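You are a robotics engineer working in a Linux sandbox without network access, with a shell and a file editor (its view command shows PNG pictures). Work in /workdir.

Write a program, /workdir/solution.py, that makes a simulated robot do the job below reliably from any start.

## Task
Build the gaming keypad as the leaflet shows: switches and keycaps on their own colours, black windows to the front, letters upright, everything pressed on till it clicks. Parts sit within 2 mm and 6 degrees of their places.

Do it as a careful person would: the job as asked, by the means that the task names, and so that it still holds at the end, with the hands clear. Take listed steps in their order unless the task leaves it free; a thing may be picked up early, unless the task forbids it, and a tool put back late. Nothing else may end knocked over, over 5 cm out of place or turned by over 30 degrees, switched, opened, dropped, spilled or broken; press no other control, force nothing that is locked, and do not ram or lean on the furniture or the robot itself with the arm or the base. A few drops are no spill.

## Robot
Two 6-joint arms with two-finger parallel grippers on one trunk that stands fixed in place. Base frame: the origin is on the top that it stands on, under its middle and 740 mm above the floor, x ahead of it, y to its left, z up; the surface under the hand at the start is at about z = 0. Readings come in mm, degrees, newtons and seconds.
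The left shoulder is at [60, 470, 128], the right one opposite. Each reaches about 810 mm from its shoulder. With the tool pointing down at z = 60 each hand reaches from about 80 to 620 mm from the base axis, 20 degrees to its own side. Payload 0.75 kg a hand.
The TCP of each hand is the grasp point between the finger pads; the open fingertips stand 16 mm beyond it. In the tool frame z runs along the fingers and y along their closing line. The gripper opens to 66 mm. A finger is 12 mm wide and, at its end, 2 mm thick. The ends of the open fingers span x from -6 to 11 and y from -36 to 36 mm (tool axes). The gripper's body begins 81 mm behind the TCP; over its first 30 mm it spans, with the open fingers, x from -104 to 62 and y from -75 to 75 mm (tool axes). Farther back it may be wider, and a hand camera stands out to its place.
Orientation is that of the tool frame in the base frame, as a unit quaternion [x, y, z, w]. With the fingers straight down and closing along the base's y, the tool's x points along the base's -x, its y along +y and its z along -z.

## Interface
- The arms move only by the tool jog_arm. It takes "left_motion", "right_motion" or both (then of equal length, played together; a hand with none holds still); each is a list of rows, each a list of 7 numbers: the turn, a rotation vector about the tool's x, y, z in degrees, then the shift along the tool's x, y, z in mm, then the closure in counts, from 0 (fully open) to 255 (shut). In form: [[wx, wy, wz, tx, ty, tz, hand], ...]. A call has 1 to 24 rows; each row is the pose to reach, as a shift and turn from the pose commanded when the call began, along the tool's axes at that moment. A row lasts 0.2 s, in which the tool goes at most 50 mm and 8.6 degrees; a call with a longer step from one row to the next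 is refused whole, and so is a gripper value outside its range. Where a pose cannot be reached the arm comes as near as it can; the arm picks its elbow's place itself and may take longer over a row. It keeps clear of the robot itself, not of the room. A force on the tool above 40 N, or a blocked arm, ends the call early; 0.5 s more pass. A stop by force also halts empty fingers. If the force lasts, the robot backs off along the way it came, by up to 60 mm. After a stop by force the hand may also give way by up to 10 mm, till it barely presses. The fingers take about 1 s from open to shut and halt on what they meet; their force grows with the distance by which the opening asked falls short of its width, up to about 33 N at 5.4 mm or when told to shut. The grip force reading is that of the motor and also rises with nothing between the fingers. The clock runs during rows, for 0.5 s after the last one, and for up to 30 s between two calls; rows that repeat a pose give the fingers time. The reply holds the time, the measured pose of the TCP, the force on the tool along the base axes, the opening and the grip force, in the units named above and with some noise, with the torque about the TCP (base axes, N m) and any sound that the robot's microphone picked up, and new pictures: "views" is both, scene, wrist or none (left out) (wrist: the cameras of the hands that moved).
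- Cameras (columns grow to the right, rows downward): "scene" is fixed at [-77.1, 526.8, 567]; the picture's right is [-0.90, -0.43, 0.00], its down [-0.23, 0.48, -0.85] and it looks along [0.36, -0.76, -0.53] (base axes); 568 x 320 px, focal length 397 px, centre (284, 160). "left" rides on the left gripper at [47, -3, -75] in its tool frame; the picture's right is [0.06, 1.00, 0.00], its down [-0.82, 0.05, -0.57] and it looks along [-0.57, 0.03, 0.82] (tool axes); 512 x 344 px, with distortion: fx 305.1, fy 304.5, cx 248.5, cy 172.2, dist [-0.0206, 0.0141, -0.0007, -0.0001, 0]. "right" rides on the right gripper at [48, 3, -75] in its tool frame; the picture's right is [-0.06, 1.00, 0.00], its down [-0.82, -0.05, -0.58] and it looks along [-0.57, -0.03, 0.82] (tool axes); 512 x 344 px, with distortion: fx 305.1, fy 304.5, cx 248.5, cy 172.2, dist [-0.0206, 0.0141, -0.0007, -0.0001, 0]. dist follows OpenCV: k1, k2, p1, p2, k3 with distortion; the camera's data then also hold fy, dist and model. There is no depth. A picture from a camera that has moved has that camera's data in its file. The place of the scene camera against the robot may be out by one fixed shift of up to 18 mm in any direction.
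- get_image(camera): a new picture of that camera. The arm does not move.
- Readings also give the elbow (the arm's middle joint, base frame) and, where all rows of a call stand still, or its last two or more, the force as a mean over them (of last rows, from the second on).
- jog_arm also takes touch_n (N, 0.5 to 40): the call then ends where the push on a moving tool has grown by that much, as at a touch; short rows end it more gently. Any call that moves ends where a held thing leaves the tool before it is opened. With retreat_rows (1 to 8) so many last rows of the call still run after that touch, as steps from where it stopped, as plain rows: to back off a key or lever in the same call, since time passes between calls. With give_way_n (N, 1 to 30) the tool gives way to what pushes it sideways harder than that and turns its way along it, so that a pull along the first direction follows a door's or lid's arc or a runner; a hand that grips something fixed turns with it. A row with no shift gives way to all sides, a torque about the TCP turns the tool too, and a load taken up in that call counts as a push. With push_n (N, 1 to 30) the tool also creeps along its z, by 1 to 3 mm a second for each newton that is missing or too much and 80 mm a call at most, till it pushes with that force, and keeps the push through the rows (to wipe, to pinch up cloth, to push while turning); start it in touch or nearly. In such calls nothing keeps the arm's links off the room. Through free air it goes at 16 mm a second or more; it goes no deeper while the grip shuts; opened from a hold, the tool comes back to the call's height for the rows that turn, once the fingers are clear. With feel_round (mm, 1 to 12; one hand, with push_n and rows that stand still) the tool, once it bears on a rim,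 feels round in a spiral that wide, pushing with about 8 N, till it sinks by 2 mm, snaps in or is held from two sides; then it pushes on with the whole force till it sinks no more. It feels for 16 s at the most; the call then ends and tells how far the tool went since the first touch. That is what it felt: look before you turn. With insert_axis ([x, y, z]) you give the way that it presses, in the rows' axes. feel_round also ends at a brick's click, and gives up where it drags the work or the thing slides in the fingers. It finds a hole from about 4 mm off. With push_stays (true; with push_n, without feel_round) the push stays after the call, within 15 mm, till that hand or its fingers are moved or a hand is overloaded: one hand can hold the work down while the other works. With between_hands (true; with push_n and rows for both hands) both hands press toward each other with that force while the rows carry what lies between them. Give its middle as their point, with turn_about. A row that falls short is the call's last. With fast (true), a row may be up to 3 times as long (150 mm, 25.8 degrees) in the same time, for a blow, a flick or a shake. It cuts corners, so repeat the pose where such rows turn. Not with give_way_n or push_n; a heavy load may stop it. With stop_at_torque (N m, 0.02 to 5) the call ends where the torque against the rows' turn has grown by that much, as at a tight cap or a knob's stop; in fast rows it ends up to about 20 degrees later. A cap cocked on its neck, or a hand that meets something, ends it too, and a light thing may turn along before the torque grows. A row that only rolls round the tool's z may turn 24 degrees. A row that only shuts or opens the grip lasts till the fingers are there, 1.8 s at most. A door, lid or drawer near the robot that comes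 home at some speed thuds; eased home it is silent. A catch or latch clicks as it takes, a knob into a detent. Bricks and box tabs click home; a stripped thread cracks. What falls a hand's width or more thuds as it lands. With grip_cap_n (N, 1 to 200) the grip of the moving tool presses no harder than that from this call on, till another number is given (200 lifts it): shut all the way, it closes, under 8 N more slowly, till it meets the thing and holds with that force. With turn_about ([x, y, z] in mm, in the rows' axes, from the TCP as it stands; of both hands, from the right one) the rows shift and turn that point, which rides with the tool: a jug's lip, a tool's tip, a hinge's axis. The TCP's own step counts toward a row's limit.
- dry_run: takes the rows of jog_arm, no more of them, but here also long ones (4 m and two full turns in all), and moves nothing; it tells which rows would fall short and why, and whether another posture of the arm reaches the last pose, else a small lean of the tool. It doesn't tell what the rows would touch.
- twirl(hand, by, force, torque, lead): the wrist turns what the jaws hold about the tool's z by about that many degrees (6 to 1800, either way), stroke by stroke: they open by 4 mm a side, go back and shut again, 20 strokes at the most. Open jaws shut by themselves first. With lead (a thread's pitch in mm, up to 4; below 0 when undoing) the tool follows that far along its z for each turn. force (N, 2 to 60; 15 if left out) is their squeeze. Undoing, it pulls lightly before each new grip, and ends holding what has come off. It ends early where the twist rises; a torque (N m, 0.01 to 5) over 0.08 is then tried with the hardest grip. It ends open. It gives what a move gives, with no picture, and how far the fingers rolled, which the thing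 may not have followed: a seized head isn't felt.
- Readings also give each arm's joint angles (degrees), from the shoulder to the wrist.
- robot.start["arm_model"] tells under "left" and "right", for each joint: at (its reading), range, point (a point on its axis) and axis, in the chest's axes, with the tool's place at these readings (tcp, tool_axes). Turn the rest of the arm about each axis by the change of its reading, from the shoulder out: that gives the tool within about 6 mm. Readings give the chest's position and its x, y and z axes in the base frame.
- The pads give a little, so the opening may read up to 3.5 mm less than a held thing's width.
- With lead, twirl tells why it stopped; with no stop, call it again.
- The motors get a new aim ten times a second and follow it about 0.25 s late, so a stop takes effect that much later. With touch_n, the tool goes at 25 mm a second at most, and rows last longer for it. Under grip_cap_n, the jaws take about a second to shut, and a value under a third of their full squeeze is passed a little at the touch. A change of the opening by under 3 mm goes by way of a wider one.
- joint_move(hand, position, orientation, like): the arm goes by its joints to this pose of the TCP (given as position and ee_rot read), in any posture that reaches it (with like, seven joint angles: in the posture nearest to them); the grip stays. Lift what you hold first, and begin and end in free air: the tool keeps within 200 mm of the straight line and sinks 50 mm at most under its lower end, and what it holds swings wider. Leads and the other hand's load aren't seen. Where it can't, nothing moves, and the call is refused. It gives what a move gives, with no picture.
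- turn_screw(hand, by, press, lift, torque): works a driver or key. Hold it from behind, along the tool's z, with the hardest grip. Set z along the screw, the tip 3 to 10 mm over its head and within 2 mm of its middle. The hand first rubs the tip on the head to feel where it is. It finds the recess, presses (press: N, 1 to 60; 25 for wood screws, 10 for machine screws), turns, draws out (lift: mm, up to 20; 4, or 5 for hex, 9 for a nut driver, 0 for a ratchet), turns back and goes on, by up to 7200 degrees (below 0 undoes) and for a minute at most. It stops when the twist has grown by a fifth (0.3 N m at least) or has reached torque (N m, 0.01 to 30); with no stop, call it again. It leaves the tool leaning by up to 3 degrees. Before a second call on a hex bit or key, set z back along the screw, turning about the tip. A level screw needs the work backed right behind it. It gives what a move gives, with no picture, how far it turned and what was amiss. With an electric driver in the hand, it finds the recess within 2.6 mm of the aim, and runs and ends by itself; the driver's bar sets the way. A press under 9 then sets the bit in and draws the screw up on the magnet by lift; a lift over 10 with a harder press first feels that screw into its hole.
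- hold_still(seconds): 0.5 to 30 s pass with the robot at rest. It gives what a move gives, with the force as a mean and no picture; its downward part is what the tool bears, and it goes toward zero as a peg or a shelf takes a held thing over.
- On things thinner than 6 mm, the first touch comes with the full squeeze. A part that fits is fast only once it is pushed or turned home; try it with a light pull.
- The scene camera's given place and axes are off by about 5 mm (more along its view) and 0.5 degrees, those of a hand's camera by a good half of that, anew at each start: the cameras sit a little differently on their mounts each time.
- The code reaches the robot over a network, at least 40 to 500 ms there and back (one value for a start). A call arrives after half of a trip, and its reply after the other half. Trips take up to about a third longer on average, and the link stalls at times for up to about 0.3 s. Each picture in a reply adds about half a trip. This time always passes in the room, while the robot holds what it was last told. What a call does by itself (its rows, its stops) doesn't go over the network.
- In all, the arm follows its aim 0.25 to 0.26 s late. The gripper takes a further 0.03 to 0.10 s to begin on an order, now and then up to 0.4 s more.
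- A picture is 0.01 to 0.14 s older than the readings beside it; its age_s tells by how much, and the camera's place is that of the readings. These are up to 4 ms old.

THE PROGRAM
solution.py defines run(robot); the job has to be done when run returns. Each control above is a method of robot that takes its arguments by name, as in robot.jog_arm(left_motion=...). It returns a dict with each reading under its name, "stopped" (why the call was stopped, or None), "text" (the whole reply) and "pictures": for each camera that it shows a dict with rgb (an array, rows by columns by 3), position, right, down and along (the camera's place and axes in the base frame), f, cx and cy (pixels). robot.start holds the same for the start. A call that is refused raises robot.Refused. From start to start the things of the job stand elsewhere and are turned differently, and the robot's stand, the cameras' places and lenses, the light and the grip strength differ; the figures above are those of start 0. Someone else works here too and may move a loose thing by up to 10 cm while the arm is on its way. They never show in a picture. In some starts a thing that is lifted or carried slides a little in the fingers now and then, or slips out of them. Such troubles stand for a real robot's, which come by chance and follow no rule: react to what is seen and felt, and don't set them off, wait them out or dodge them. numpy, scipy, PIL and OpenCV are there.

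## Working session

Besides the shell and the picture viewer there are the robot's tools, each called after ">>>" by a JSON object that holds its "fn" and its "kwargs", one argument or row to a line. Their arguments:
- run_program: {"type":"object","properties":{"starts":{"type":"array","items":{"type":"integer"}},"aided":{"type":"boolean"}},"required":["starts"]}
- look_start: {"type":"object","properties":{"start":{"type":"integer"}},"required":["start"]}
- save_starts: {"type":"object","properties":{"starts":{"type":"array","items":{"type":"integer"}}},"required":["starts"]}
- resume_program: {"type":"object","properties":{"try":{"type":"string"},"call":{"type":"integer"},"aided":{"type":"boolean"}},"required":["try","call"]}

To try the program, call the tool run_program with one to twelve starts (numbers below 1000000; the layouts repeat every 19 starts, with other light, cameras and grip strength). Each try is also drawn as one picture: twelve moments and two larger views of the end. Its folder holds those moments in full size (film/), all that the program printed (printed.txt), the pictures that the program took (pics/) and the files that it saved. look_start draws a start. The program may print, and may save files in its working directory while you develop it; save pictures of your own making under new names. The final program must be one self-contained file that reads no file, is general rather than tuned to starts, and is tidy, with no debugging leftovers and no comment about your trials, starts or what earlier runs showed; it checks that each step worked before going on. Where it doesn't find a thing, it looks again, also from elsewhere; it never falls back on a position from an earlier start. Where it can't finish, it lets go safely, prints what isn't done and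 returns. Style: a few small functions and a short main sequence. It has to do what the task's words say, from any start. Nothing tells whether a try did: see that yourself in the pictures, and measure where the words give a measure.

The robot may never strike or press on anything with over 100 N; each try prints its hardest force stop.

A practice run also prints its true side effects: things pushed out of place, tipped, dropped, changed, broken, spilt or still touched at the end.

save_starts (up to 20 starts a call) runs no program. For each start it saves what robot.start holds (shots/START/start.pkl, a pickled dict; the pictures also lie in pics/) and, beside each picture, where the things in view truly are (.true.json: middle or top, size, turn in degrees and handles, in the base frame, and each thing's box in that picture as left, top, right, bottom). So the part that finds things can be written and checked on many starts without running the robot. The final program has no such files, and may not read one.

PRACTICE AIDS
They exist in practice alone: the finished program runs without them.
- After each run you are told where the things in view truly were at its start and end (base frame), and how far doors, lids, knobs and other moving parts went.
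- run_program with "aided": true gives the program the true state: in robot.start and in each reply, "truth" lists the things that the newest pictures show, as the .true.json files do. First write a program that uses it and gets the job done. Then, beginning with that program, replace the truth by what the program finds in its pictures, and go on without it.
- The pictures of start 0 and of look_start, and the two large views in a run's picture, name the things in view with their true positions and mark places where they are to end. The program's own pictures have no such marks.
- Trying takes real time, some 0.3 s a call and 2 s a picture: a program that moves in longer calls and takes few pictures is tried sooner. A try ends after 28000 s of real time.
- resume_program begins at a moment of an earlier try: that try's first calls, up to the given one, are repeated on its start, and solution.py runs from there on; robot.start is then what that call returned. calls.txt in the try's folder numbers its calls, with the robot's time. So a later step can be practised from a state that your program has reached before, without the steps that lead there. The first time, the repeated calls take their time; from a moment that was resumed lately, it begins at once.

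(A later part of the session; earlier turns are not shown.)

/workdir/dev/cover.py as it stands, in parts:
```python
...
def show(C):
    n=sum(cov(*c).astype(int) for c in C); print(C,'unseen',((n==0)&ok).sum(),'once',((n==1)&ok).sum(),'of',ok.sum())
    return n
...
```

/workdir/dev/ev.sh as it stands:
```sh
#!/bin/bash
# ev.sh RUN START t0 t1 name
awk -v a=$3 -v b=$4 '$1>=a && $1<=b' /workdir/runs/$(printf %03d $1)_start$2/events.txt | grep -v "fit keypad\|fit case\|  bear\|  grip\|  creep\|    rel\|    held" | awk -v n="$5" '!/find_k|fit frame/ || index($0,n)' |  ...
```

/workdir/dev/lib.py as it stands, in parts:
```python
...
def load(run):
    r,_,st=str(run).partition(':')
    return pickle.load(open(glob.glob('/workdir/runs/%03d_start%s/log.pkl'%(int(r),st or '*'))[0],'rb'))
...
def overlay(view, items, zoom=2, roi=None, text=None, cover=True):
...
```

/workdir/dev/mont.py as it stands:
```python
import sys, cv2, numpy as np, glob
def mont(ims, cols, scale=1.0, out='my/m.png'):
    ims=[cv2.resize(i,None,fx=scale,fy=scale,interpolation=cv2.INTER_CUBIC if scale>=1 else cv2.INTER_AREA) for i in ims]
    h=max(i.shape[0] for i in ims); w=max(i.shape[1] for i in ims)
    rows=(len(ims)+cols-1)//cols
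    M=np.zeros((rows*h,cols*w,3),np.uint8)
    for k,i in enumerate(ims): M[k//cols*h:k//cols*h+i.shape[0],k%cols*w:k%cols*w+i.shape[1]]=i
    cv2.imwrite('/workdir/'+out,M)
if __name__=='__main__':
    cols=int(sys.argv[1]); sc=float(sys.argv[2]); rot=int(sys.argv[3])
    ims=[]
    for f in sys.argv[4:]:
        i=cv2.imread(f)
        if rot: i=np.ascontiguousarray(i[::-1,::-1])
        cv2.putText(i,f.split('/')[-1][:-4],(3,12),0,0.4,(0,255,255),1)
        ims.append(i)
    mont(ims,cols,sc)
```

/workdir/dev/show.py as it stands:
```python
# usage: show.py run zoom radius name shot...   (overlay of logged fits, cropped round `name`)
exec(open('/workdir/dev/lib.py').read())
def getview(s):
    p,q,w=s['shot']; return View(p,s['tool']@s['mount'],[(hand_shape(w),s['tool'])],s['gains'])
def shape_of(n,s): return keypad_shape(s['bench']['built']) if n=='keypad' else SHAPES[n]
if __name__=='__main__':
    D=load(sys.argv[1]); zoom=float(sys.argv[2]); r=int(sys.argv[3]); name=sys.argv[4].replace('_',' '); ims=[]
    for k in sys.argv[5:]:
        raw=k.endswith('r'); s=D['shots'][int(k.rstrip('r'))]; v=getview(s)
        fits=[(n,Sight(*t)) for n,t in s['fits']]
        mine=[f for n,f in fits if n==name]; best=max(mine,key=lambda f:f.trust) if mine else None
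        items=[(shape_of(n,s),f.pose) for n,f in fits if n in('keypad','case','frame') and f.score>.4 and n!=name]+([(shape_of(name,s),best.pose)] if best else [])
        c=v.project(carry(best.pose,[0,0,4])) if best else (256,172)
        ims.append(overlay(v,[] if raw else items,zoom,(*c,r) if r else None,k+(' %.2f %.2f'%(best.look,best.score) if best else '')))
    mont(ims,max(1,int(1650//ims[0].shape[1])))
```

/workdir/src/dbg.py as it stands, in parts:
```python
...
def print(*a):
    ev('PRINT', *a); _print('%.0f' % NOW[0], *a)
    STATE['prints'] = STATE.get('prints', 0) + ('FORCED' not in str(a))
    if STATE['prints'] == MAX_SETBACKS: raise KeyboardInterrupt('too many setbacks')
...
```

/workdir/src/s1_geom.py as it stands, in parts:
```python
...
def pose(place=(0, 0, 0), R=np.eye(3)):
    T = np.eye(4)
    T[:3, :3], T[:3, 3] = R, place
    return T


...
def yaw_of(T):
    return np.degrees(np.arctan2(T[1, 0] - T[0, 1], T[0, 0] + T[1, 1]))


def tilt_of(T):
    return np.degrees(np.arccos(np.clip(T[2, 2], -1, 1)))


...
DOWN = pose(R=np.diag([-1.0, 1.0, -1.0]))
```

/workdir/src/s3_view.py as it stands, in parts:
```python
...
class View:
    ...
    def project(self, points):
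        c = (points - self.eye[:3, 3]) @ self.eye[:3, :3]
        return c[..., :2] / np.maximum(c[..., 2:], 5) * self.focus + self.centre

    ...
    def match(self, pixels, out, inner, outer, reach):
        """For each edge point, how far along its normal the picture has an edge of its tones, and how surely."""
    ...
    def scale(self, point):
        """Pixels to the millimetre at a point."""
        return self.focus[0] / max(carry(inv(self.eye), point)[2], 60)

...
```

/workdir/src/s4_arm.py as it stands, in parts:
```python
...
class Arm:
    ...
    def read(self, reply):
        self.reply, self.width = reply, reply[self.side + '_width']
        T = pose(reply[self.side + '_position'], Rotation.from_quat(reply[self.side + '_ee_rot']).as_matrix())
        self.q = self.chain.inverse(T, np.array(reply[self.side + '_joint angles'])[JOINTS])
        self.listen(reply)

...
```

```bash
cd /workdir; python3 - <<'E'
import glob,re,numpy as np
from collections import Counter
C={'switch':Counter(),'cap':Counter()}
for f in sorted(glob.glob('runs/02[1234]*/events.txt')):
    prev=None
    for l in open(f):
        m=re.match(r'\s*[\d.]+\s+find_key (\w+) (\w+) \[([-\d.]+) ([-\d.]+) ([-\d.]+) y([-\d.]+) t([\d.]+)\] trust ([\d.]+)',l)
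        if m and float(m[8])>0.98 and float(m[7])>20: C[m[2]][int(float(m[7])//4*4), 'hi' if float(m[5])>19 else 'lo']+=1
for k in C:
    for z in ('lo','hi'): print(k,z,sorted((a,n) for (a,b),n in C[k].items() if b==z))
E
dev/ev.sh 24 175 612 1050 "blue switch"
```

```text
switch lo [(76, 10), (80, 11), (84, 1), (88, 5), (92, 75), (96, 6), (112, 1), (116, 20), (172, 1), (176, 1)]
switch hi [(20, 8), (24, 5), (44, 3), (48, 5), (52, 11), (72, 1), (76, 2), (88, 4), (92, 27), (96, 23), (132, 1), (136, 1), (156, 2)]
cap lo [(24, 1), (92, 21), (96, 50), (104, 11), (108, 5), (168, 1), (172, 25), (176, 99)]
cap hi [(28, 2), (32, 1), (40, 1), (44, 3)]
 612.0 PRINT blue switch: FORCED DROP
 623.1 #57 right [178.8 -9.2 151.0 y179.9 t0.3] w 65.8
 629.7 #58 right [177.1 -11.5 151.5 y-179.9 t0.3] w 65.8
 637.3 #59 right [118.1 -72.0 150.5 y89.5 t0.4] w 65.8
 637.3 find_key blue switch [120.1 -10.2 24.4 y-104.1 t48.8] 0.81 0.68
 637.3 find_key blue switch [120.0 -11.0 25.7 y-104.1 t48.6] 0.80 0.66
 648.4 #60 right [130.3 -65.8 150.6 y179.8 t0.2] w 65.8
 648.4 find_key blue switch [120.7 -10.1 24.0 y-105.1 t40.9] 0.96 0.52
 648.4 find_key blue switch [121.0 -10.2 25.0 y-106.8 t44.7] 0.99 0.59
 648.4 grasp blue switch left [122.0 -15.4 40.5 y-90.0 t0.0] cost 304 open 37
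 663.5 #61 left [124.1 -16.2 74.1 y-89.9 t0.7] w 66.0
 663.5 find_key blue switch [118.4 -11.8 22.4 y-105.4 t41.8] 0.88 0.76
 663.5 find_key blue switch [118.4 -11.8 22.4 y-105.4 t41.8] 0.88 0.76
 663.5 grasp blue switch right [124.9 -20.6 42.1 y74.6 t41.8] cost 126 open 33
 677.0 #62 right [137.8 -38.2 69.1 y74.4 t42.1] w 65.8
 677.0 PRINT blue switch: the blue switch is not where it was seen
 688.4 #63 right [177.2 -12.5 148.0 y179.7 t0.6] w 65.8
 693.3 #64 right [177.4 -11.6 149.7 y-179.9 t0.2] w 65.8
 702.8 #65 right [118.5 -72.4 148.1 y89.7 t0.2] w 65.8
 702.8 find_key blue switch [120.1 -11.0 25.6 y-104.2 t48.2] 0.83 0.65
 702.8 find_key blue switch [120.1 -10.8 25.2 y-104.0 t47.4] 0.84 0.65
 712.3 #66 right [129.7 -65.0 150.1 y-179.9 t0.2] w 65.8
 712.3 find_key blue switch [120.8 -10.0 24.5 y-105.9 t46.1] 0.91 0.53
 712.3 find_key blue switch [120.7 -9.8 24.1 y-106.0 t46.3] 0.91 0.52
 712.3 grasp blue switch right [120.9 -9.2 39.5 y105.0 t0.0] cost 325 open 39
 722.0 #67 right [120.8 -8.5 73.2 y104.9 t0.2] w 65.8
 722.0 find_key blue switch [119.6 -10.1 21.2 y-105.9 t37.0] 0.95 0.60
 722.0 grasp blue switch right [125.7 -17.5 41.9 y74.1 t37.0] cost 124 open 33
 730.6 #68 right [137.4 -33.9 69.7 y74.0 t37.3] w 65.8
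 730.6 PRINT blue switch: the blue switch is not where it was seen
 742.2 #69 right [179.8 -10.8 149.0 y179.9 t0.3] w 65.8
 747.5 #70 right [180.2 -10.6 150.4 y-179.9 t0.4] w 65.8
 755.3 #71 right [116.8 -71.1 150.3 y90.2 t0.1] w 65.8
 755.3 find_key blue switch [120.0 -10.8 25.9 y-102.5 t48.5] 0.84 0.65
 755.3 find_key blue switch [120.0 -10.7 25.7 y-103.0 t47.9] 0.85 0.65
 766.5 #72 right [130.1 -66.9 148.4 y179.8 t0.5] w 65.8
 766.5 find_key blue switch [120.5 -9.3 22.1 y-106.8 t47.2] 1.01 0.63
 766.5 find_key blue switch [120.8 -9.9 24.5 y-107.6 t50.8] 0.87 0.63
 766.5 grasp case left [118.0 -36.6 24.4 y-92.3 t1.7] cost 5 open 65
 783.0 #73 left [119.2 -37.3 78.9 y-92.5 t2.2] w 66.0
 783.0 grasp case left [116.4 -39.6 24.7 y-92.3 t0.3] cost 25 open 65
 793.4 #74 left [117.2 -39.4 24.5 y-92.3 t0.6] w 66.0
 797.1 #75 left [116.0 -37.8 25.5 y-92.4 t1.3] w 48.0
 799.6 took [28.2 -0.1 0.3 0.1 1.3 -0.1]
 799.6 shelf case [120.0 -80.0 16.1 y-1.7 t0.1]
 813.6 grasp case right [155.6 -79.3 31.1 y179.0 t0.4] cost -14 open 65
 825.3 #76 right [156.6 -80.6 85.2 y178.6 t0.8] w 65.8
 825.3 grasp case right [157.1 -76.6 26.5 y179.3 t2.1] cost 16 open 65
 835.1 #77 right [158.8 -75.9 27.1 y179.9 t2.1] w 65.8
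 842.1 #78 right [156.5 -76.6 27.1 y179.1 t2.3] w 48.0
 844.6 took [30.3 0.1 0.6 -0.4 -0.1 -0. ]
 844.6 shelf case [120.0 -80.0 16.1 y-1.7 t0.4]
 855.3 grasp blue switch left [120.8 -14.5 29.6 y-105.0 t0.0] cost 190 open 36
 866.0 #79 left [116.9 -13.6 62.2 y-105.4 t0.6] w 65.9
 866.0 find_key blue switch [127.4 -85.0 21.5 y-24.1 t44.5] 0.96 0.65
 866.0 grasp blue switch right [137.9 -80.3 41.5 y155.9 t44.5] cost 208 open 27
 879.7 #80 right [161.5 -73.0 65.8 y156.4 t44.2] w 66.1
 879.7 find_key blue switch [133.1 -83.0 20.9 y-22.0 t38.3] 0.71 0.35
 879.7 grasp blue switch left [142.8 -80.6 40.6 y-112.0 t38.3] cost 321 open 22
 898.4 #81 left [162.7 -72.8 70.1 y-112.3 t38.2] w 65.9
 898.4 find_key blue switch [129.1 -80.4 22.0 y-29.7 t40.7] 0.70 0.40
 898.4 grasp blue switch right [139.3 -79.4 41.6 y150.3 t40.7] cost 103 open 33
 912.8 #82 right [160.6 -78.7 67.8 y150.6 t40.7] w 66.1
 912.8 find_key blue switch [133.0 -83.1 22.1 y-24.1 t42.9] 0.72 0.58
 912.8 grasp blue switch right [132.7 -80.9 37.6 y150.0 t0.0] cost 342 open 35
 912.8 PRINT blue switch: the blue switch looks different each time
 921.1 grasp case right [155.8 -86.4 25.7 y177.7 t24.9] cost -51 open 65
 925.7 #83 right [179.0 -88.6 72.9 y178.0 t24.8] w 66.1
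 925.7 grasp case right [157.5 -83.8 22.9 y177.9 t24.9] cost 64 open 65
 931.8 #84 right [157.9 -82.5 24.7 y178.0 t24.5] w 66.1
 943.1 #85 right [156.8 -84.8 22.9 y178.0 t25.1] w 48.1
 945.6 took [35.4 0.1 -0.1 -0.4 25.2 0.6]
 945.6 shelf case [120.0 30.0 16.1 y-91.7 t0.2]
 956.6 ! right stopped in row 8 (right hand): the force on the tool passed its limit at 48 N (the readings are from after the stop
 956.6 PRINT blue switch: stopped in row 8 (right hand): the force on the tool passed its limit at 48 N (the readings are from aft
 958.6 shelf case [120.0 30.0 16.1 y-91.7 t0.2]
 963.6 ! right stopped in row 3 (right hand): the force on the tool passed its limit at 45 N (the readings are from after the stop
 963.6 PRINT clearing the hand: stopped in row 3 (right hand): the force on the tool passed its limit at 45 N (the readings are fr
 965.8 shelf case [120.0 30.0 16.1 y-91.7 t0.2]
 969.9 ! right stopped in row 9 (right hand): the force on the tool passed its limit at 44 N (the readings are from after the stop
 969.9 PRINT clearing the hand: stopped in row 9 (right hand): the force on the tool passed its limit at 44 N (the readings are fr
 972.6 shelf case [120.0 30.0 16.1 y-91.7 t0.2]
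 978.2 ! right stopped in row 3 (right hand): the force on the tool passed its limit at 50 N (the readings are from after the stop
 978.2 PRINT clearing the hand: stopped in row 3 (right hand): the force on the tool passed its limit at 50 N (the readings are fr
 993.2 #86 left [173.2 26.8 148.4 y179.9 t0.7] w 65.9
 993.2 grasp case right [116.0 -49.9 24.8 y89.3 t0.9] cost -75 open 65
1007.0 #87 right [115.1 -48.8 75.3 y89.4 t0.7] w 65.5
1007.0 grasp case right [115.9 -47.0 23.4 y89.3 t0.5] cost -13 open 65
1013.9 #88 right [116.9 -47.1 23.5 y89.3 t0.4] w 65.5
1025.5 #89 right [115.5 -47.8 24.0 y89.3 t0.1] w 48.1
1027.9 took [ 0.8 0. 0.7 -0.1 -0.3 -0.1]
1027.9 shelf case [120.0 30.0 16.0 y-91.7 t0.1]
1040.2 grasp blue switch right [135.3 -79.4 29.8 y90.0 t0.0] cost 122 open 38
1047.2 #90 right [134.0 -79.5 63.2 y90.0 t0.3] w 66.2
1047.2 PRINT blue switch: the blue switch is not where it was seen
```

```bash
cd /workdir; cat > /tmp/a.py <<'E'
exec(open('/workdir/dev/lib.py').read())
D=load('24:175')
for l in D['log']:
    r=l['r']
    if 944<r['t']<990 and l['side']=='right':
        T=pose(r['right_position'], Rotation.from_quat(r['right_ee_rot']).as_matrix())
        print(r['t'], r['right_position'], 'yaw %.0f tilt %.0f'%(yaw_of(T@DOWN),tilt_of(T@DOWN)), l['q'], r['right_wrist_force'], (r.get('stopped') or '')[:30])
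E
python3 /tmp/a.py; ls runs/024_start175/film
```

```text
945.6 [154.3, -84.5, 42.8] yaw 173 tilt 27 [  64.28   22.62   99.79   25.88   70.8  -119.95] [0.5, -0.4, -8.6] 
952.7 [116.9, 15.5, 101.7] yaw 84 tilt 32 [ 81.53  11.49 106.12   8.51  31.    -8.58] [-1.9, -5.5, 29.6] 
954.1 [117.1, 15.2, 78.2] yaw 84 tilt 31 [ 81.56  13.78 107.7    9.14  27.66  -9.09] [0.0, -2.7, 24.0] 
956.6 [117.5, 6.9, 55.7] yaw 84 tilt 29 [ 81.49  15.55 109.1    8.72  26.99  -9.13] [1.5, -0.9, 0.3] stopped in row 8 (right hand):
958.6 [115.3, 0.7, 87.5] yaw 83 tilt 26 [ 81.43  12.39 105.76   7.52  36.32  -7.09] [-0.1, 0.9, -9.5] 
962.1 [114.1, 0.4, 56.7] yaw 84 tilt 27 [ 81.42  15.01 109.02   9.71  29.68  -9.52] [-3.4, -16.8, 27.0] 
963.6 [114.3, 0.7, 56.8] yaw 84 tilt 27 [ 81.34  14.98 109.14  10.12  29.38 -10.02] [0.4, 0.9, -0.5] stopped in row 3 (right hand):
965.8 [110.8, -5.6, 133.0] yaw 84 tilt 25 [ 81.3    8.44 101.42   8.01  46.19  -6.67] [0.0, -0.4, -9.6] 
969.9 [115.4, 0.2, 57.1] yaw 84 tilt 27 [ 81.26  14.99 108.91   9.65  29.9   -9.7 ] [0.3, 0.3, -1.2] stopped in row 9 (right hand):
972.6 [110.8, -6.3, 177.4] yaw 84 tilt 25 [81.24  6.05 95.79  7.23 54.16 -5.73] [0.9, 0.5, -8.7] 
977.0 [116.0, 0.1, 56.4] yaw 84 tilt 27 [ 81.25  14.92 109.35   9.57  29.09  -9.87] [-3.8, -17.5, 25.8] 
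978.2 [116.0, 0.3, 56.5] yaw 84 tilt 28 [ 81.32  14.87 109.45   9.32  28.82  -9.72] [-0.1, 0.6, -0.5] stopped in row 3 (right hand):
979.5 [116.0, 0.3, 56.4] yaw 84 tilt 28 [ 81.36  14.85 109.53   9.18  28.66  -9.59] [-0.2, -2.3, 2.1] 
980.7 [116.1, 0.4, 56.4] yaw 84 tilt 28 [ 81.28  14.89 109.48   9.53  28.74  -9.85] [-0.2, -6.4, 8.3] 
982.0 [116.2, 2.2, 57.5] yaw 84 tilt 28 [ 81.2   14.86 109.53  10.25  28.12 -10.53] [-1.7, -2.2, 5.8] 
984.0 [114.1, -15.6, 82.2] yaw 83 tilt 28 [ 80.92   9.66 111.43   9.94  32.01  -9.28] [0.1, 3.1, -0.5] 
988.0 [221.0, -324.6, 194.9] yaw 36 tilt 3 [ 38.95 -26.39 121.93   3.42  85.06   2.71] [0.6, 0.2, 1.0] 
00_0s.png
01_31s.png
02_104s.png
03_134s.png
04_180s.png
05_227s.png
06_324s.png
07_424s.png
08_531s.png
09_664s.png
10_921s.png
11_1048s.png
```

```bash
cd /workdir; export OMP_NUM_THREADS=1; cat > dev/cr.py <<'E'
# cr.py RUN:START:shot:x,y,z ...   raw crops
exec(open('/workdir/dev/show.py').read().split("if __name__")[0])
ims=[]; DD={}
for a in sys.argv[1:]:
    r,st,ks,P=a.split(':'); P=np.array(eval(P),float)
    if (r,st) not in DD: DD[r,st]=load(r+':'+st)
    for k in ks.split(','):
        s=DD[r,st]['shots'][int(k)]; v=getview(s); sc=v.scale(P)
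        ims.append(cv2.resize(overlay(v,[],5/sc,(*v.project(P),26*sc),'%s %s'%(st,k)),(260,260)))
mont(ims,6)
E
python3 dev/cr.py 24:175:57,59,61,62,67,68:119,-11,24 24:179:75,76,78,80,81,83:120,-137,8; dev/ev.sh 24 172 406 720 "green switch"; dev/ev.sh 24 180 338 950 "blue switch" | grep -v "^ *[0-9.]* #.*\[.* 1[45][0-9]\.[0-9] y"
```

```text
 412.5 #46 left [176.5 2.8 146.7 y-179.8 t0.6] w 66.1
 420.0 #47 left [175.5 2.9 146.8 y179.6 t0.5] w 66.1
 433.8 #48 right [117.3 -55.7 153.2 y89.8 t0.9] w 66.1
 433.8 find_key green switch [118.2 0.0 23.8 y102.3 t70.4] 0.90 0.61
 433.8 grasp green switch right [121.9 1.4 38.0 y75.0 t0.0] cost 299 open 36
 439.7 #49 right [123.2 2.0 72.1 y74.6 t0.3] w 66.1
 439.7 find_key green switch [117.2 0.8 22.7 y104.9 t72.8] 1.06 0.72
 439.7 grasp green switch right [120.1 2.1 36.8 y90.0 t0.0] cost 301 open 36
 446.7 #50 right [120.1 2.4 37.8 y89.8 t0.4] w 37.1
 446.7 fit green switch [116.6 0.8 22.7 y105.7 t73.2] 0.58/223 [-0.5 -0. -0.1 0.8 0.1 0.3]
 449.2 #51 right [117.5 2.5 37.6 y90.5 t0.6] w 15.8
 449.2 fit green switch [116.3 -0.1 22.7 y-68.8 t73.2] 0.44/228 [ 1.4 -0.9 0. -0.1 0. 5.5]
 451.0 took [ -9.3 -7.9 -14.2 60.6 -42.7 -17.6]
 451.0 shelf green switch [123.1 100.0 8.3 y104.8 t63.6]
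 475.7 #52 left [62.4 101.9 148.1 y0.2 t0.4] w 66.1
 475.7 find_key green switch [121.6 97.2 8.6 y101.4 t80.4] 1.08 0.74
 475.7 find_key green switch [121.5 97.2 8.8 y101.4 t80.3] 1.08 0.75
 475.7 grasp green switch left [123.0 97.9 23.9 y10.1 t8.1] cost 226 open 33
 481.8 #53 left [128.5 99.0 58.2 y10.5 t8.0] w 66.1
 481.8 find_key green switch [120.9 97.7 8.9 y100.3 t79.6] 1.07 0.75
 481.8 find_key green switch [120.9 97.7 8.9 y100.5 t79.6] 1.07 0.75
 481.8 grasp green switch left [122.5 97.9 24.0 y10.6 t8.0] cost 221 open 33
 488.4 #54 left [124.6 97.3 25.4 y10.6 t8.0] w 33.0
 488.4 fit green switch [121.1 97.7 8.1 y100.7 t79.8] 0.72/238 [ 0.2 -0. -0.8 0.2 -0.2 0.5]
 492.3 best_spin green switch [121.1 97.7 8.0 y100.4 t80.0] 1.03 0.73
 494.4 #55 left [123.2 97.5 23.0 y11.0 t7.8] w 14.2
 494.4 fit green switch [121.4 97.4 8.0 y100.7 t79.8] 0.74/189 [ 0.2 0.1 -0. 0. 0. 0. ]
 496.2 took [ 2.9 -15. -17.7 67.5 -67.5 70.3]
 496.2 shelf green switch [117.0 140.0 7.1 y-90.1 t57.6]
 521.4 #56 left [58.9 140.4 151.4 y-0.0 t0.2] w 65.9
 521.4 find_key green switch [127.6 142.7 6.6 y-97.5 t94.4] 1.10 0.85
 521.4 grasp green switch left [139.0 142.9 19.6 y175.2 t42.2] cost 134 open 33
 533.1 #57 left [161.7 140.6 46.3 y175.2 t42.1] w 65.9
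 533.1 find_key green switch [125.2 144.6 -0.5 y-179.2 t3.2] 0.90 0.40
 533.1 find_key green switch [134.0 143.8 10.1 y-104.1 t97.2] 0.87 0.67
 533.1 grasp green switch left [122.2 144.6 18.1 y-179.2 t0.0] cost -11 open 33
 540.3 #58 left [122.9 145.0 50.0 y-179.3 t0.2] w 65.9
 540.3 find_key green switch [125.8 142.8 7.8 y88.0 t93.9] 0.95 0.70
 540.3 find_key green switch [125.9 142.8 8.0 y88.0 t94.0] 0.95 0.69
 540.3 grasp green switch left [137.2 142.9 20.8 y178.7 t42.0] cost 120 open 33
 547.3 #59 left [158.6 140.4 45.9 y178.9 t42.1] w 65.9
 547.3 find_key green switch [135.3 144.0 10.4 y-76.7 t100.2] 0.92 0.80
 547.3 find_key green switch [135.3 144.0 10.3 y103.3 t100.7] 0.94 0.80
 547.3 grasp green switch left [124.0 142.6 22.8 y11.1 t42.1] cost 145 open 33
 560.6 #60 left [103.0 144.0 44.7 y11.2 t42.4] w 65.9
 560.6 PRINT green switch: the green switch is not where it was seen
 568.0 #61 left [74.5 141.9 148.9 y-0.0 t0.1] w 65.9
 568.0 find_key green switch [126.6 143.1 7.8 y-93.4 t94.1] 1.10 0.85
 568.0 find_key green switch [126.0 142.9 9.2 y-95.2 t93.6] 1.12 0.91
 568.0 grasp green switch left [137.4 143.0 22.2 y176.5 t42.1] cost 118 open 33
 579.7 #62 left [160.4 140.1 49.0 y176.5 t41.9] w 65.9
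 579.7 find_key green switch [124.5 143.5 6.4 y-88.4 t95.2] 0.82 0.52
 579.7 find_key green switch [134.1 143.7 9.5 y-104.8 t98.3] 0.86 0.67
 579.7 PRINT green switch: the green switch is not where it was seen
 593.0 #63 left [66.4 144.6 147.0 y-0.0 t0.7] w 65.9
 593.0 find_key green switch [127.6 143.2 6.4 y-85.7 t94.1] 1.11 0.84
 593.0 find_key green switch [127.8 143.1 5.9 y-89.0 t94.4] 1.11 0.85
 593.0 grasp green switch left [139.2 143.0 18.9 y-179.6 t42.0] cost 130 open 33
 603.7 #64 left [161.4 140.3 44.7 y-179.6 t41.8] w 65.9
 603.7 find_key green switch [135.1 144.2 10.1 y-76.8 t97.4] 0.92 0.75
 603.7 find_key green switch [134.5 144.2 9.5 y102.7 t97.0] 0.91 0.75
 603.7 PRINT green switch: the green switch is not where it was seen
 616.1 #65 left [69.2 144.4 148.4 y-0.0 t0.5] w 65.9
 616.1 find_key green switch [126.9 142.8 7.2 y-94.2 t93.9] 1.09 0.77
 616.1 find_key green switch [127.3 142.5 6.3 y-92.7 t94.3] 1.10 0.82
 629.2 #66 left [184.5 144.4 147.8 y179.9 t0.6] w 65.9
 629.2 find_key green switch [126.9 143.4 8.5 y90.0 t92.6] 1.01 0.75
 629.2 find_key green switch [126.9 143.5 8.4 y90.1 t92.6] 1.01 0.75
 637.1 #67 left [126.6 204.3 148.2 y-90.3 t0.1] w 65.9
 637.1 find_key green switch [126.7 143.6 8.9 y1.8 t92.7] 1.07 0.83
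 637.1 find_key green switch [126.6 143.8 9.3 y1.6 t92.7] 1.07 0.83
 637.1 find_key green switch [257.9 -68.5 19.9 y76.4 t174.0] 0.90 0.45
 646.6 #68 left [129.2 196.2 148.5 y180.0 t0.3] w 65.9
 646.6 find_key green switch [126.7 142.7 7.3 y94.3 t93.0] 1.01 0.74
 646.6 find_key green switch [126.8 142.9 7.9 y94.0 t93.1] 1.01 0.74
 657.0 #69 left [199.4 136.0 148.9 y89.6 t0.4] w 65.9
 657.0 find_key green switch [126.3 143.6 8.4 y-93.2 t94.6] 1.06 0.78
 657.0 find_key green switch [126.3 143.6 8.5 y-93.1 t94.6] 1.06 0.78
 657.0 grasp green switch left [137.6 144.2 21.3 y178.7 t42.1] cost 97 open 33
 668.8 #70 left [161.3 142.5 47.2 y178.3 t42.0] w 65.9
 668.8 find_key green switch [134.1 144.2 9.4 y104.6 t98.1] 0.91 0.76
 668.8 find_key green switch [134.2 144.2 9.2 y-75.4 t97.8] 0.91 0.74
 668.8 PRINT green switch: the green switch is not where it was seen
 681.8 #71 left [67.8 144.8 147.5 y0.2 t0.5] w 65.9
 681.8 find_key green switch [127.7 143.1 5.6 y-5.1 t95.0] 1.11 0.85
 681.8 find_key green switch [127.8 143.1 5.3 y174.7 t94.9] 1.11 0.85
 696.1 #72 left [184.3 144.6 150.0 y-179.8 t0.3] w 65.9
 696.1 find_key green switch [128.3 143.9 10.7 y89.9 t93.7] 1.02 0.79
 696.1 find_key green switch [128.2 143.9 10.6 y89.9 t93.7] 1.02 0.79
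 704.1 #73 left [126.1 204.0 149.7 y-90.0 t0.1] w 65.9
 704.1 find_key green switch [127.0 143.1 7.7 y93.5 t92.3] 1.06 0.82
 704.1 find_key green switch [127.0 143.1 7.7 y3.6 t92.3] 1.06 0.84
 704.1 find_key green switch [260.0 -71.9 17.6 y161.4 t176.9] 0.89 0.51
 716.1 #74 left [130.5 195.9 149.1 y179.9 t0.2] w 65.9
 716.1 find_key green switch [126.9 143.1 7.5 y-87.7 t92.9] 1.01 0.72
 716.1 find_key green switch [126.5 142.6 6.5 y-89.1 t94.4] 1.02 0.75
 338.1 PRINT blue switch: FORCED DROP
 403.8 find_key blue switch [197.5 -85.3 14.2 y166.9 t11.1] 0.70 0.42
 443.3 find_key blue switch [116.3 -20.6 27.2 y-138.1 t143.1] 0.76 0.49
 563.6 find_key blue switch [203.8 -106.0 19.2 y-77.3 t175.3] 0.78 0.43
 574.4 #56 right [116.9 -38.4 110.5 y89.6 t1.1] w 66.0
 584.6 #57 left [115.1 48.7 111.6 y-90.7 t0.5] w 66.1
 594.2 #58 left [160.5 8.0 109.1 y-179.6 t0.2] w 66.1
 602.2 #59 left [199.6 107.9 110.0 y-89.8 t0.2] w 66.1
 615.2 #60 right [157.5 -64.7 110.4 y-0.1 t0.8] w 66.0
 627.5 #61 left [113.5 196.4 111.3 y-179.8 t0.1] w 66.1
 635.9 #62 right [71.6 -239.4 109.3 y89.9 t0.9] w 66.0
 635.9 grasp blue switch left [112.7 -29.2 40.0 y-129.0 t5.8] cost 205 open 33
 648.5 #63 left [106.3 -33.0 68.8 y-130.0 t5.9] w 66.1
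 648.5 PRINT blue switch: the blue switch is not where it was seen
 675.0 find_key blue switch [116.2 -23.1 28.0 y177.7 t137.1] 0.93 0.68
 675.0 find_key blue switch [116.2 -23.0 27.9 y177.5 t137.1] 0.93 0.68
 675.0 grasp blue switch right [114.5 -21.7 38.4 y90.0 t0.0] cost 296 open 36
 684.2 #67 right [113.0 -20.7 68.9 y89.9 t0.2] w 66.0
 684.2 PRINT blue switch: the blue switch is not where it was seen
 708.9 find_key blue switch [116.3 -23.2 27.9 y179.3 t138.1] 0.97 0.73
 708.9 find_key blue switch [116.3 -23.1 27.8 y-1.0 t138.2] 0.97 0.73
 719.8 find_key blue switch [116.8 -20.9 25.9 y71.9 t134.8] 1.04 0.78
 719.8 grasp case left [118.7 32.6 26.2 y-93.3 t1.5] cost -6 open 65
 735.1 #72 left [117.1 32.2 80.5 y-93.3 t1.5] w 66.1
 735.1 grasp case left [118.4 30.6 25.3 y-93.5 t0.2] cost 14 open 65
 745.9 #73 left [118.5 31.0 24.9 y-93.6 t0.4] w 66.1
 748.9 #74 left [117.8 31.9 24.7 y-93.7 t0.3] w 47.8
 750.9 took [-31.4 -0. -0.3 0. 0.2 0.1]
 750.9 shelf case [150.0 70.0 16.0 y-93.0 t0.0]
 761.5 grasp blue switch left [114.9 -25.4 32.2 y-90.0 t0.0] cost 262 open 37
 766.3 #75 left [111.9 -26.9 63.7 y-89.8 t0.2] w 65.8
 766.3 PRINT blue switch: the blue switch is not where it was seen
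 792.4 find_key blue switch [149.9 43.5 31.0 y177.0 t139.3] 0.99 0.72
 792.4 grasp blue switch left [149.1 38.9 41.3 y-75.0 t0.0] cost 245 open 35
 805.2 #79 left [151.1 37.2 74.0 y-74.5 t0.3] w 65.8
 805.2 find_key blue switch [149.5 48.9 26.9 y111.2 t145.8] 0.85 0.58
 805.2 grasp blue switch left [148.3 45.5 37.0 y-75.0 t0.0] cost 396 open 35
 812.2 #80 left [146.9 45.1 37.9 y-75.3 t0.1] w 35.9
 812.2 fit blue switch [149.0 49.0 25.7 y111.5 t145.7] 0.43/182 [-0.5 0.1 -1.1 -0.1 -0. -0.1]
 822.6 #81 left [148.5 45.8 36.0 y-74.9 t0.2] w 15.6
 822.6 fit blue switch [148.6 48.6 25.7 y22.8 t145.7] 0.36/140 [-1. -0.6 0. 0. -0. 1.3]
 824.5 took [ 9.3 -3.2 -26.6 109.9 104.1 30.5]
 824.5 shelf blue switch [223.2 102.1 15.9 y-167.9 t126.8]
 840.5 find_key blue switch [221.9 102.6 17.3 y-131.2 t89.3] 1.00 0.59
 840.5 find_key blue switch [223.5 102.2 15.7 y139.1 t82.5] 1.00 0.66
 840.5 grasp blue switch left [224.8 102.1 31.4 y-38.0 t20.2] cost 167 open 33
 846.2 #83 left [217.2 110.1 60.5 y-38.0 t19.9] w 65.8
 846.2 find_key blue switch [224.4 99.3 12.5 y51.8 t80.9] 0.92 0.70
 846.2 grasp blue switch left [225.2 98.6 28.2 y-38.4 t20.0] cost 213 open 33
 852.7 #84 left [224.3 96.7 28.5 y-38.8 t20.1] w 33.8
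 852.7 fit blue switch [224.3 100.1 13.5 y51.8 t80.8] 0.67/158 [-0. 0.8 1.1 -0. -0.1 -0. ]
 862.8 best_spin blue switch [224.2 100.3 13.7 y52.5 t80.7] 0.86 0.66
 865.0 #85 left [225.0 98.0 29.9 y-38.6 t20.5] w 14.2
 865.0 fit blue switch [223.7 99.3 13.5 y52.3 t80.8] 0.69/110 [ 0.1 0.2 -0. -0.2 0.2 0.7]
 866.9 took [ 2.7 15.9 -14.2 -77.8 76.8 62.9]
 866.9 shelf blue switch [228.0 99.9 13.2 y-92.5 t59.2]
 890.3 find_key blue switch [230.8 99.1 14.3 y-92.3 t81.3] 1.07 0.72
 890.3 find_key blue switch [230.2 99.1 15.4 y-92.3 t81.1] 1.08 0.73
 890.3 grasp blue switch left [218.8 99.6 29.2 y-2.3 t42.0] cost 48 open 33
 896.1 #87 left [196.5 99.6 55.5 y-1.9 t41.9] w 65.7
 896.1 find_key blue switch [227.7 97.2 14.6 y4.5 t23.7] 0.84 0.43
 896.1 find_key blue switch [232.9 97.1 9.9 y84.9 t9.3] 0.83 0.41
 896.1 find_key blue switch [235.2 96.9 8.9 y85.0 t11.5] 0.84 0.40
 896.1 PRINT blue switch: the blue switch is not where it was seen
 904.9 find_key blue switch [230.4 99.5 15.8 y-93.5 t81.6] 1.07 0.72
 904.9 find_key blue switch [231.1 99.4 14.5 y-93.3 t81.6] 1.08 0.72
 904.9 grasp blue switch left [230.3 98.1 24.2 y-30.0 t0.0] cost 124 open 35
 914.7 #89 left [231.1 98.4 56.5 y-29.9 t0.2] w 65.7
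 914.7 find_key blue switch [229.5 99.3 14.9 y-92.9 t81.1] 1.03 0.67
 914.7 find_key blue switch [229.5 99.3 15.0 y-92.9 t81.1] 1.03 0.67
 914.7 grasp blue switch left [228.9 98.6 24.5 y-15.0 t0.0] cost 255 open 33
 920.9 #90 left [228.9 98.4 24.3 y-15.0 t0.3] w 33.8
 920.9 fit blue switch [229.2 98.8 14.9 y-93.1 t81.2] 0.68/226 [-0.3 -0.5 -0.1 -0.8 -0.1 -0.9]
 920.9 best_spin blue switch [229.1 98.8 15.2 y-92.8 t81.4] 1.03 0.72
 923.5 #91 left [230.1 98.7 23.9 y-15.1 t0.2] w 14.2
 923.5 fit blue switch [228.6 100.3 14.9 y-94.2 t81.2] 0.33/153 [-0.9 0.6 0. -0. 0. -1.1]
 925.0 PRINT blue switch: the fingers closed to 14.2 mm and do not hold the blue switch
 930.1 find_key blue switch [229.8 99.6 14.6 y-100.7 t95.2] 1.09 0.75
 930.1 find_key blue switch [229.7 99.6 14.6 y-101.4 t95.4] 1.08 0.74
 930.1 grasp blue switch left [222.2 101.3 29.0 y168.7 t5.0] cost 80 open 33
 939.9 #93 left [218.5 101.1 61.9 y168.8 t5.3] w 66.0
 939.9 find_key blue switch [228.0 99.0 14.3 y-104.8 t96.6] 0.99 0.70
 939.9 find_key blue switch [228.0 99.0 14.2 y-104.8 t96.6] 0.99 0.70
 939.9 PRINT blue switch: the blue switch is not where it was seen
```

View /workdir/my/m.png

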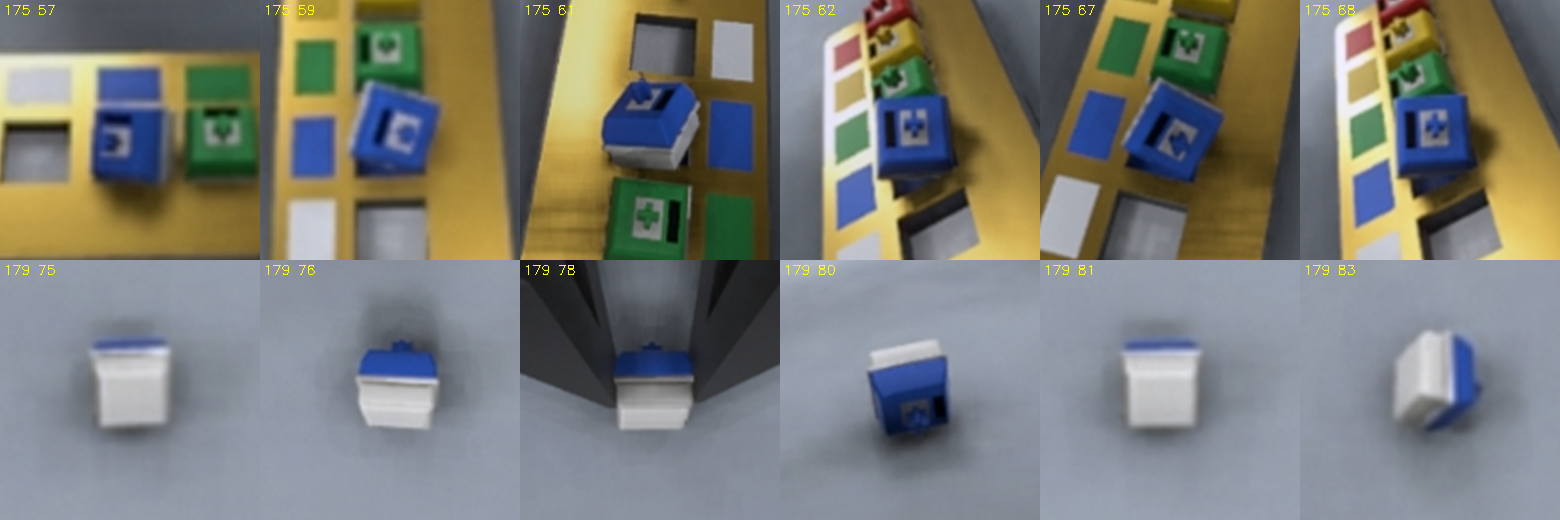

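```bash
cd /workdir; export OMP_NUM_THREADS=1; F='^ *[0-9.]* #.*\[.* 1[45][0-9]\.[0-9] y'; dev/ev.sh 24 178 634 790 "blue switch" | grep -v "$F"; echo; dev/ev.sh 24 182 160 200 "yellow switch"; echo; dev/ev.sh 24 182 933 1120 "white cap" | grep -v "$F"; echo;  dev/ev.sh 24 173 1114 1245 "frame"
```

```text
 640.9 find_key blue switch [115.8 5.2 20.2 y-86.8 t3.5] 0.76 0.71
 640.9 find_key blue switch [115.9 5.2 20.3 y-86.8 t2.3] 0.74 0.68
 648.5 find_key blue switch [116.1 5.3 21.4 y-85.9 t11.3] 0.73 0.68
 648.5 find_key blue switch [115.7 5.3 21.0 y-85.7 t13.2] 0.73 0.69
 662.9 find_key blue switch [114.0 4.1 22.8 y-86.4 t24.2] 1.02 0.72
 662.9 find_key blue switch [114.0 3.9 23.2 y-86.5 t24.3] 1.02 0.72
 662.9 grasp blue switch right [121.5 7.4 40.3 y93.5 t24.3] cost 57 open 33
 670.2 #60 right [136.4 8.0 67.9 y93.7 t24.0] w 66.0
 670.2 find_key blue switch [113.5 4.7 20.3 y-85.4 t24.3] 1.08 0.65
 670.2 grasp blue switch right [120.9 7.0 40.8 y94.6 t24.3] cost 89 open 33
 681.9 #61 right [123.1 6.8 40.6 y94.6 t23.9] w 32.9
 681.9 fit blue switch [112.5 5.5 18.5 y-85.1 t24.1] 0.67/242 [-1. 0.9 -1.8 -0.3 -0.2 0.4]
 701.3 #62 right [122.7 10.1 41.2 y94.7 t23.7] w 2.9
 701.3 fit blue switch [113.3 5.1 18.2 y-85.3 t24.1] 0.64/142 [ 0.1 -0.5 -0.1 -0.1 0. -0.2]
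 703.2 PRINT blue switch: the fingers closed to 2.9 mm and do not hold the blue switch
 713.9 find_key blue switch [116.3 5.3 25.2 y-84.7 t23.8] 0.70 0.75
 713.9 find_key blue switch [115.1 5.3 21.5 y-85.1 t16.3] 0.72 0.69
 720.1 find_key blue switch [115.3 5.4 22.2 y-85.1 t16.8] 0.72 0.71
 720.1 find_key blue switch [115.2 5.4 22.1 y-85.2 t17.9] 0.73 0.71
 733.3 find_key blue switch [113.6 5.4 21.9 y-85.2 t21.7] 1.04 0.69
 733.3 find_key blue switch [113.6 5.3 22.2 y-84.9 t22.4] 1.04 0.72
 733.3 grasp blue switch left [120.9 1.5 40.1 y-84.9 t22.4] cost 90 open 33
 745.1 #66 left [133.7 -0.2 69.5 y-85.2 t22.2] w 65.9
 745.1 find_key blue switch [113.3 5.0 20.8 y-84.9 t23.8] 1.01 0.66
 745.1 find_key blue switch [113.0 5.0 20.6 y-85.0 t24.8] 1.01 0.66
 745.1 grasp blue switch left [121.0 2.7 40.2 y-84.9 t23.8] cost 82 open 33
 758.2 #67 left [120.9 2.0 39.8 y-85.1 t23.7] w 33.0
 758.2 fit blue switch [111.8 3.4 18.2 y-85.4 t23.9] 0.71/244 [-1.5 -1.6 -2.6 0. 0.1 -0.5]
 778.2 #68 left [123.3 -1.0 41.0 y-84.7 t23.8] w 2.8
 778.2 fit blue switch [112.6 3.3 17.9 y-83.0 t24.0] 0.63/146 [-0. -0.2 0. 1. 0.1 2.2]
 780.0 PRINT blue switch: the fingers closed to 2.8 mm and do not hold the blue switch
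 787.6 find_key blue switch [114.6 5.7 20.6 y-85.7 t18.2] 0.81 0.78
 787.6 find_key blue switch [114.7 5.7 20.9 y-85.7 t18.3] 0.78 0.76

 161.1 #17 left [152.5 135.7 71.7 y90.5 t1.2] w 25.2
 161.1 confirm red switch 0.78/198 yellow switch 0.13/202
 161.1 ===== yellow switch
 161.1 grasp yellow switch left [206.8 273.8 30.5 y90.9 t0.0] cost -14 open 33
 165.3 #18 left [206.1 272.6 64.1 y90.9 t0.4] w 65.7
 165.3 find_key yellow switch [206.2 271.3 10.4 y-89.6 t1.8] 1.14 0.78
 165.3 find_key yellow switch [206.2 271.3 10.3 y-89.7 t1.9] 1.14 0.78
 165.3 grasp yellow switch left [206.1 274.3 29.0 y90.4 t0.0] cost -17 open 33
 176.2 felt True floor 6.0 calls 5 tips 7.0 [-4.0, 2.2, 15.7]
 176.2 #19 left [206.8 272.8 23.0 y90.6 t0.1] w 33.4
 176.2 fit yellow switch [206.4 270.4 11.7 y-89.3 t0.0] 0.63/243 [ 0.2 -0.9 -0. 0. 0. 0.3]
 179.8 best_spin yellow switch [206.2 270.6 11.5 y-89.2 t2.7] 1.06 0.69
 182.0 #20 left [206.4 272.6 30.5 y91.2 t0.3] w 0.0
 182.0 fit yellow switch [206.4 269.8 11.7 y-89.3 t0.0] 0.05/82 [-0.1 -0.6 0. -0. -0. -0. ]
 183.6 PRINT yellow switch: the fingers closed to 0.0 mm and do not hold the yellow switch
 190.8 #21 left [145.9 272.3 148.9 y0.2 t0.1] w 66.0
 190.8 find_key yellow switch [245.3 316.0 8.5 y-88.5 t4.0] 1.05 0.69
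 190.8 grasp yellow switch left [245.2 319.0 27.1 y91.5 t0.0] cost -8 open 33

 933.3 PRINT white cap: FORCED DROP
 938.7 find_key white cap [159.3 -25.6 16.1 y-164.5 t179.5] 1.20 0.89
 938.7 grasp white cap right [156.6 -31.4 25.3 y64.4 t42.0] cost 144 open 36
 958.6 #108 right [149.4 -53.1 48.3 y64.1 t42.0] w 65.9
 958.6 find_key white cap [156.7 -23.9 17.0 y52.3 t175.6] 0.85 0.75
 958.6 find_key white cap [157.6 -22.1 16.9 y-175.5 t179.3] 0.83 0.67
 958.6 grasp white cap right [162.2 -27.2 27.2 y155.8 t42.2] cost 167 open 36
 973.9 #109 right [185.3 -37.3 52.7 y156.2 t42.0] w 65.9
 973.9 find_key white cap [158.9 -24.7 17.9 y-46.2 t178.3] 0.97 0.83
 973.9 grasp white cap left [159.5 -24.0 27.4 y-115.5 t17.1] cost 180 open 36
 989.3 #110 left [163.0 -16.5 59.7 y-115.5 t17.3] w 65.9
 989.3 find_key white cap [158.2 -25.3 17.2 y-178.7 t179.2] 1.13 0.90
 989.3 find_key white cap [158.2 -25.3 17.2 y96.1 t179.2] 1.13 0.90
 989.3 grasp white cap right [155.5 -31.1 26.5 y63.6 t42.0] cost 145 open 36
1000.4 #111 right [150.7 -51.9 50.1 y63.3 t42.0] w 65.9
1000.4 find_key white cap [156.4 -24.3 17.4 y-46.2 t176.3] 0.86 0.77
1000.4 grasp white cap right [162.0 -27.5 27.3 y156.0 t42.1] cost 161 open 36
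1000.4 PRINT white cap: the white cap looks different each time
1007.7 grasp white cap right [162.0 -27.5 27.3 y156.0 t42.1] cost 164 open 36
1016.0 #112 right [184.7 -37.0 52.8 y155.7 t41.6] w 65.9
1016.0 find_key white cap [159.1 -24.8 17.4 y131.7 t177.8] 0.98 0.85
1016.0 find_key white cap [157.0 -23.9 17.4 y75.7 t175.6] 0.71 0.67
1016.0 find_key white cap [167.5 -29.1 13.9 y148.8 t3.6] 0.72 0.49
1016.0 grasp white cap left [159.8 -24.2 27.1 y-115.2 t17.1] cost 182 open 36
1030.9 #113 left [164.8 -16.3 58.6 y-115.4 t17.0] w 65.9
1030.9 find_key white cap [158.6 -25.1 17.2 y126.4 t179.3] 1.12 0.90
1030.9 find_key white cap [158.6 -25.1 17.2 y-58.3 t179.3] 1.12 0.90
1030.9 grasp white cap left [159.4 -23.8 26.6 y-116.0 t20.0] cost 221 open 36
1038.0 #114 left [161.1 -23.1 26.8 y-116.1 t19.7] w 36.2
1038.0 fit white cap [158.7 -24.3 17.0 y-28.3 t179.3] 0.82/146 [ 0.1 0.8 -0.2 -0.2 0.1 -0.4]
1038.0 best_spin white cap [158.7 -24.3 16.9 y-173.3 t179.0] 1.01 0.82
1040.7 #115 left [160.6 -23.1 26.9 y-116.2 t19.8] w 17.3
1040.7 fit white cap [158.8 -26.2 17.5 y176.3 t179.4] 0.83/86 [-0.8 -1.5 0.6 -0.1 -0.2 -0.5]
1042.7 took [ 0.5 0.1 -26.8 1.1 160.8 0.4]
1042.7 shelf white cap [158.5 -30.1 17.9 y-0.6 t130.8]
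1064.4 find_key white cap [150.4 -30.5 15.7 y141.7 t172.7] 1.18 0.81
1064.4 find_key white cap [150.5 -30.5 15.7 y55.7 t173.3] 1.18 0.80
1064.4 grasp white cap right [157.2 -31.0 25.3 y-179.5 t42.1] cost 165 open 36
1078.7 #117 right [181.6 -31.9 50.9 y-179.6 t41.8] w 65.9
1078.7 find_key white cap [150.0 -30.7 16.8 y68.4 t177.8] 0.93 0.80
1078.7 find_key white cap [158.1 -30.8 12.3 y-179.1 t1.7] 0.77 0.50
1078.7 grasp white cap left [150.3 -29.8 26.5 y-91.1 t17.1] cost 182 open 36
1092.5 #118 left [149.3 -20.4 57.9 y-91.4 t17.2] w 65.8
1092.5 find_key white cap [150.6 -31.6 17.3 y139.1 t179.8] 1.13 0.90
1092.5 find_key white cap [150.6 -31.6 17.3 y51.8 t179.8] 1.13 0.90
1092.5 grasp white cap left [150.6 -30.0 26.6 y-91.3 t20.0] cost 220 open 36
1100.6 #119 left [151.5 -28.7 25.7 y-90.9 t19.5] w 36.0
1100.6 fit white cap [150.2 -31.6 17.1 y-141.3 t179.6] 0.81/146 [-0.4 -0.1 -0.2 -0.3 0. -0.3]
1100.6 best_spin white cap [150.2 -31.7 17.0 y-27.1 t179.1] 0.96 0.82
1103.3 #120 left [151.1 -27.4 25.4 y-91.0 t19.1] w 17.1
1103.3 fit white cap [151.0 -32.6 17.5 y-67.0 t179.5] 0.86/86 [ 0. -1. 0.3 0. 0.1 0.2]
1105.3 took [ 3. -5.1 -25.3 116.8 -117.5 19.3]
1105.3 shelf white cap [158.5 -30.0 17.9 y90.1 t131.3]

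1114.2 PRINT frame: FORCED DROP
1123.7 #114 right [172.6 -4.2 148.1 y-179.9 t0.3] w 66.2
1123.7 fit frame [93.6 10.0 3.3 y-95.4 t3.9] 0.20/399 
1126.5 #115 right [172.8 -2.7 151.6 y-179.8 t0.5] w 66.2
1126.5 fit frame [93.5 13.2 14.8 y-94.2 t5.8] 0.27/396 
1131.9 #116 right [113.9 -64.7 149.3 y89.4 t0.1] w 66.2
1131.9 fit frame [95.3 15.6 -0.5 y-95.3 t1.3] 0.10/401 
1137.5 #117 right [129.8 -66.0 150.2 y-179.7 t0.2] w 66.2
1137.5 fit frame [74.2 15.7 3.3 y-96.6 t5.6] 0.43/289 
1137.5 grasp frame left [79.5 73.3 26.5 y82.4 t21.8] cost 755 open 66
1149.8 #118 left [79.2 90.2 76.4 y82.3 t21.8] w 65.9
1149.8 fit frame [78.9 9.1 -0.5 y-96.0 t0.9] 0.69/140 
1149.8 grasp frame right [72.5 -50.4 34.8 y-95.8 t30.0] cost 1582 open 60
1166.1 #119 right [71.1 -76.4 84.4 y-95.4 t30.6] w 66.2
1166.1 fit frame [82.2 18.1 2.6 y-95.5 t8.6] 0.40/143 
1166.1 PRINT frame: the frame is not where it was seen
1180.8 #120 left [140.0 8.8 145.0 y179.7 t0.6] w 65.9
1180.8 fit frame [98.5 12.4 27.0 y-96.4 t1.5] 0.21/393 
1183.5 #121 left [139.0 8.6 145.6 y179.8 t0.5] w 65.9
1183.5 fit frame [103.7 15.6 36.5 y-96.8 t3.9] 0.21/379 
1186.1 #122 left [138.9 9.6 145.6 y179.9 t0.7] w 65.9
1186.1 fit frame [98.3 12.7 27.0 y-96.0 t1.0] 0.21/394 
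1189.4 #123 left [129.2 62.9 148.6 y179.9 t0.2] w 65.9
1189.4 fit frame [74.0 11.4 1.6 y-95.2 t3.7] 0.57/336 
1201.0 #124 right [130.2 -65.0 149.2 y-179.7 t0.1] w 66.2
1201.0 fit frame [72.1 15.7 -1.6 y-95.3 t2.8] 0.48/288 
1209.9 #125 left [199.7 127.5 150.9 y-89.7 t0.2] w 65.9
1209.9 fit frame [71.4 -4.5 1.1 y-95.0 t3.9] 0.36/113 
1217.5 #126 right [138.6 -64.3 150.3 y-0.9 t0.2] w 66.2
1227.1 #127 left [128.9 194.0 151.1 y-179.7 t0.5] w 65.9
1227.1 fit frame [76.5 5.0 3.6 y-95.8 t8.1] 0.76/134 
1227.1 grasp frame right [68.3 -54.4 31.1 y-93.7 t31.0] cost 928 open 55
1242.5 #128 right [57.2 -79.2 79.6 y-94.1 t31.4] w 66.2
1242.5 fit frame [81.9 16.6 5.2 y-95.5 t2.1] 0.41/128 
1242.5 PRINT frame: the frame is not where it was seen
```

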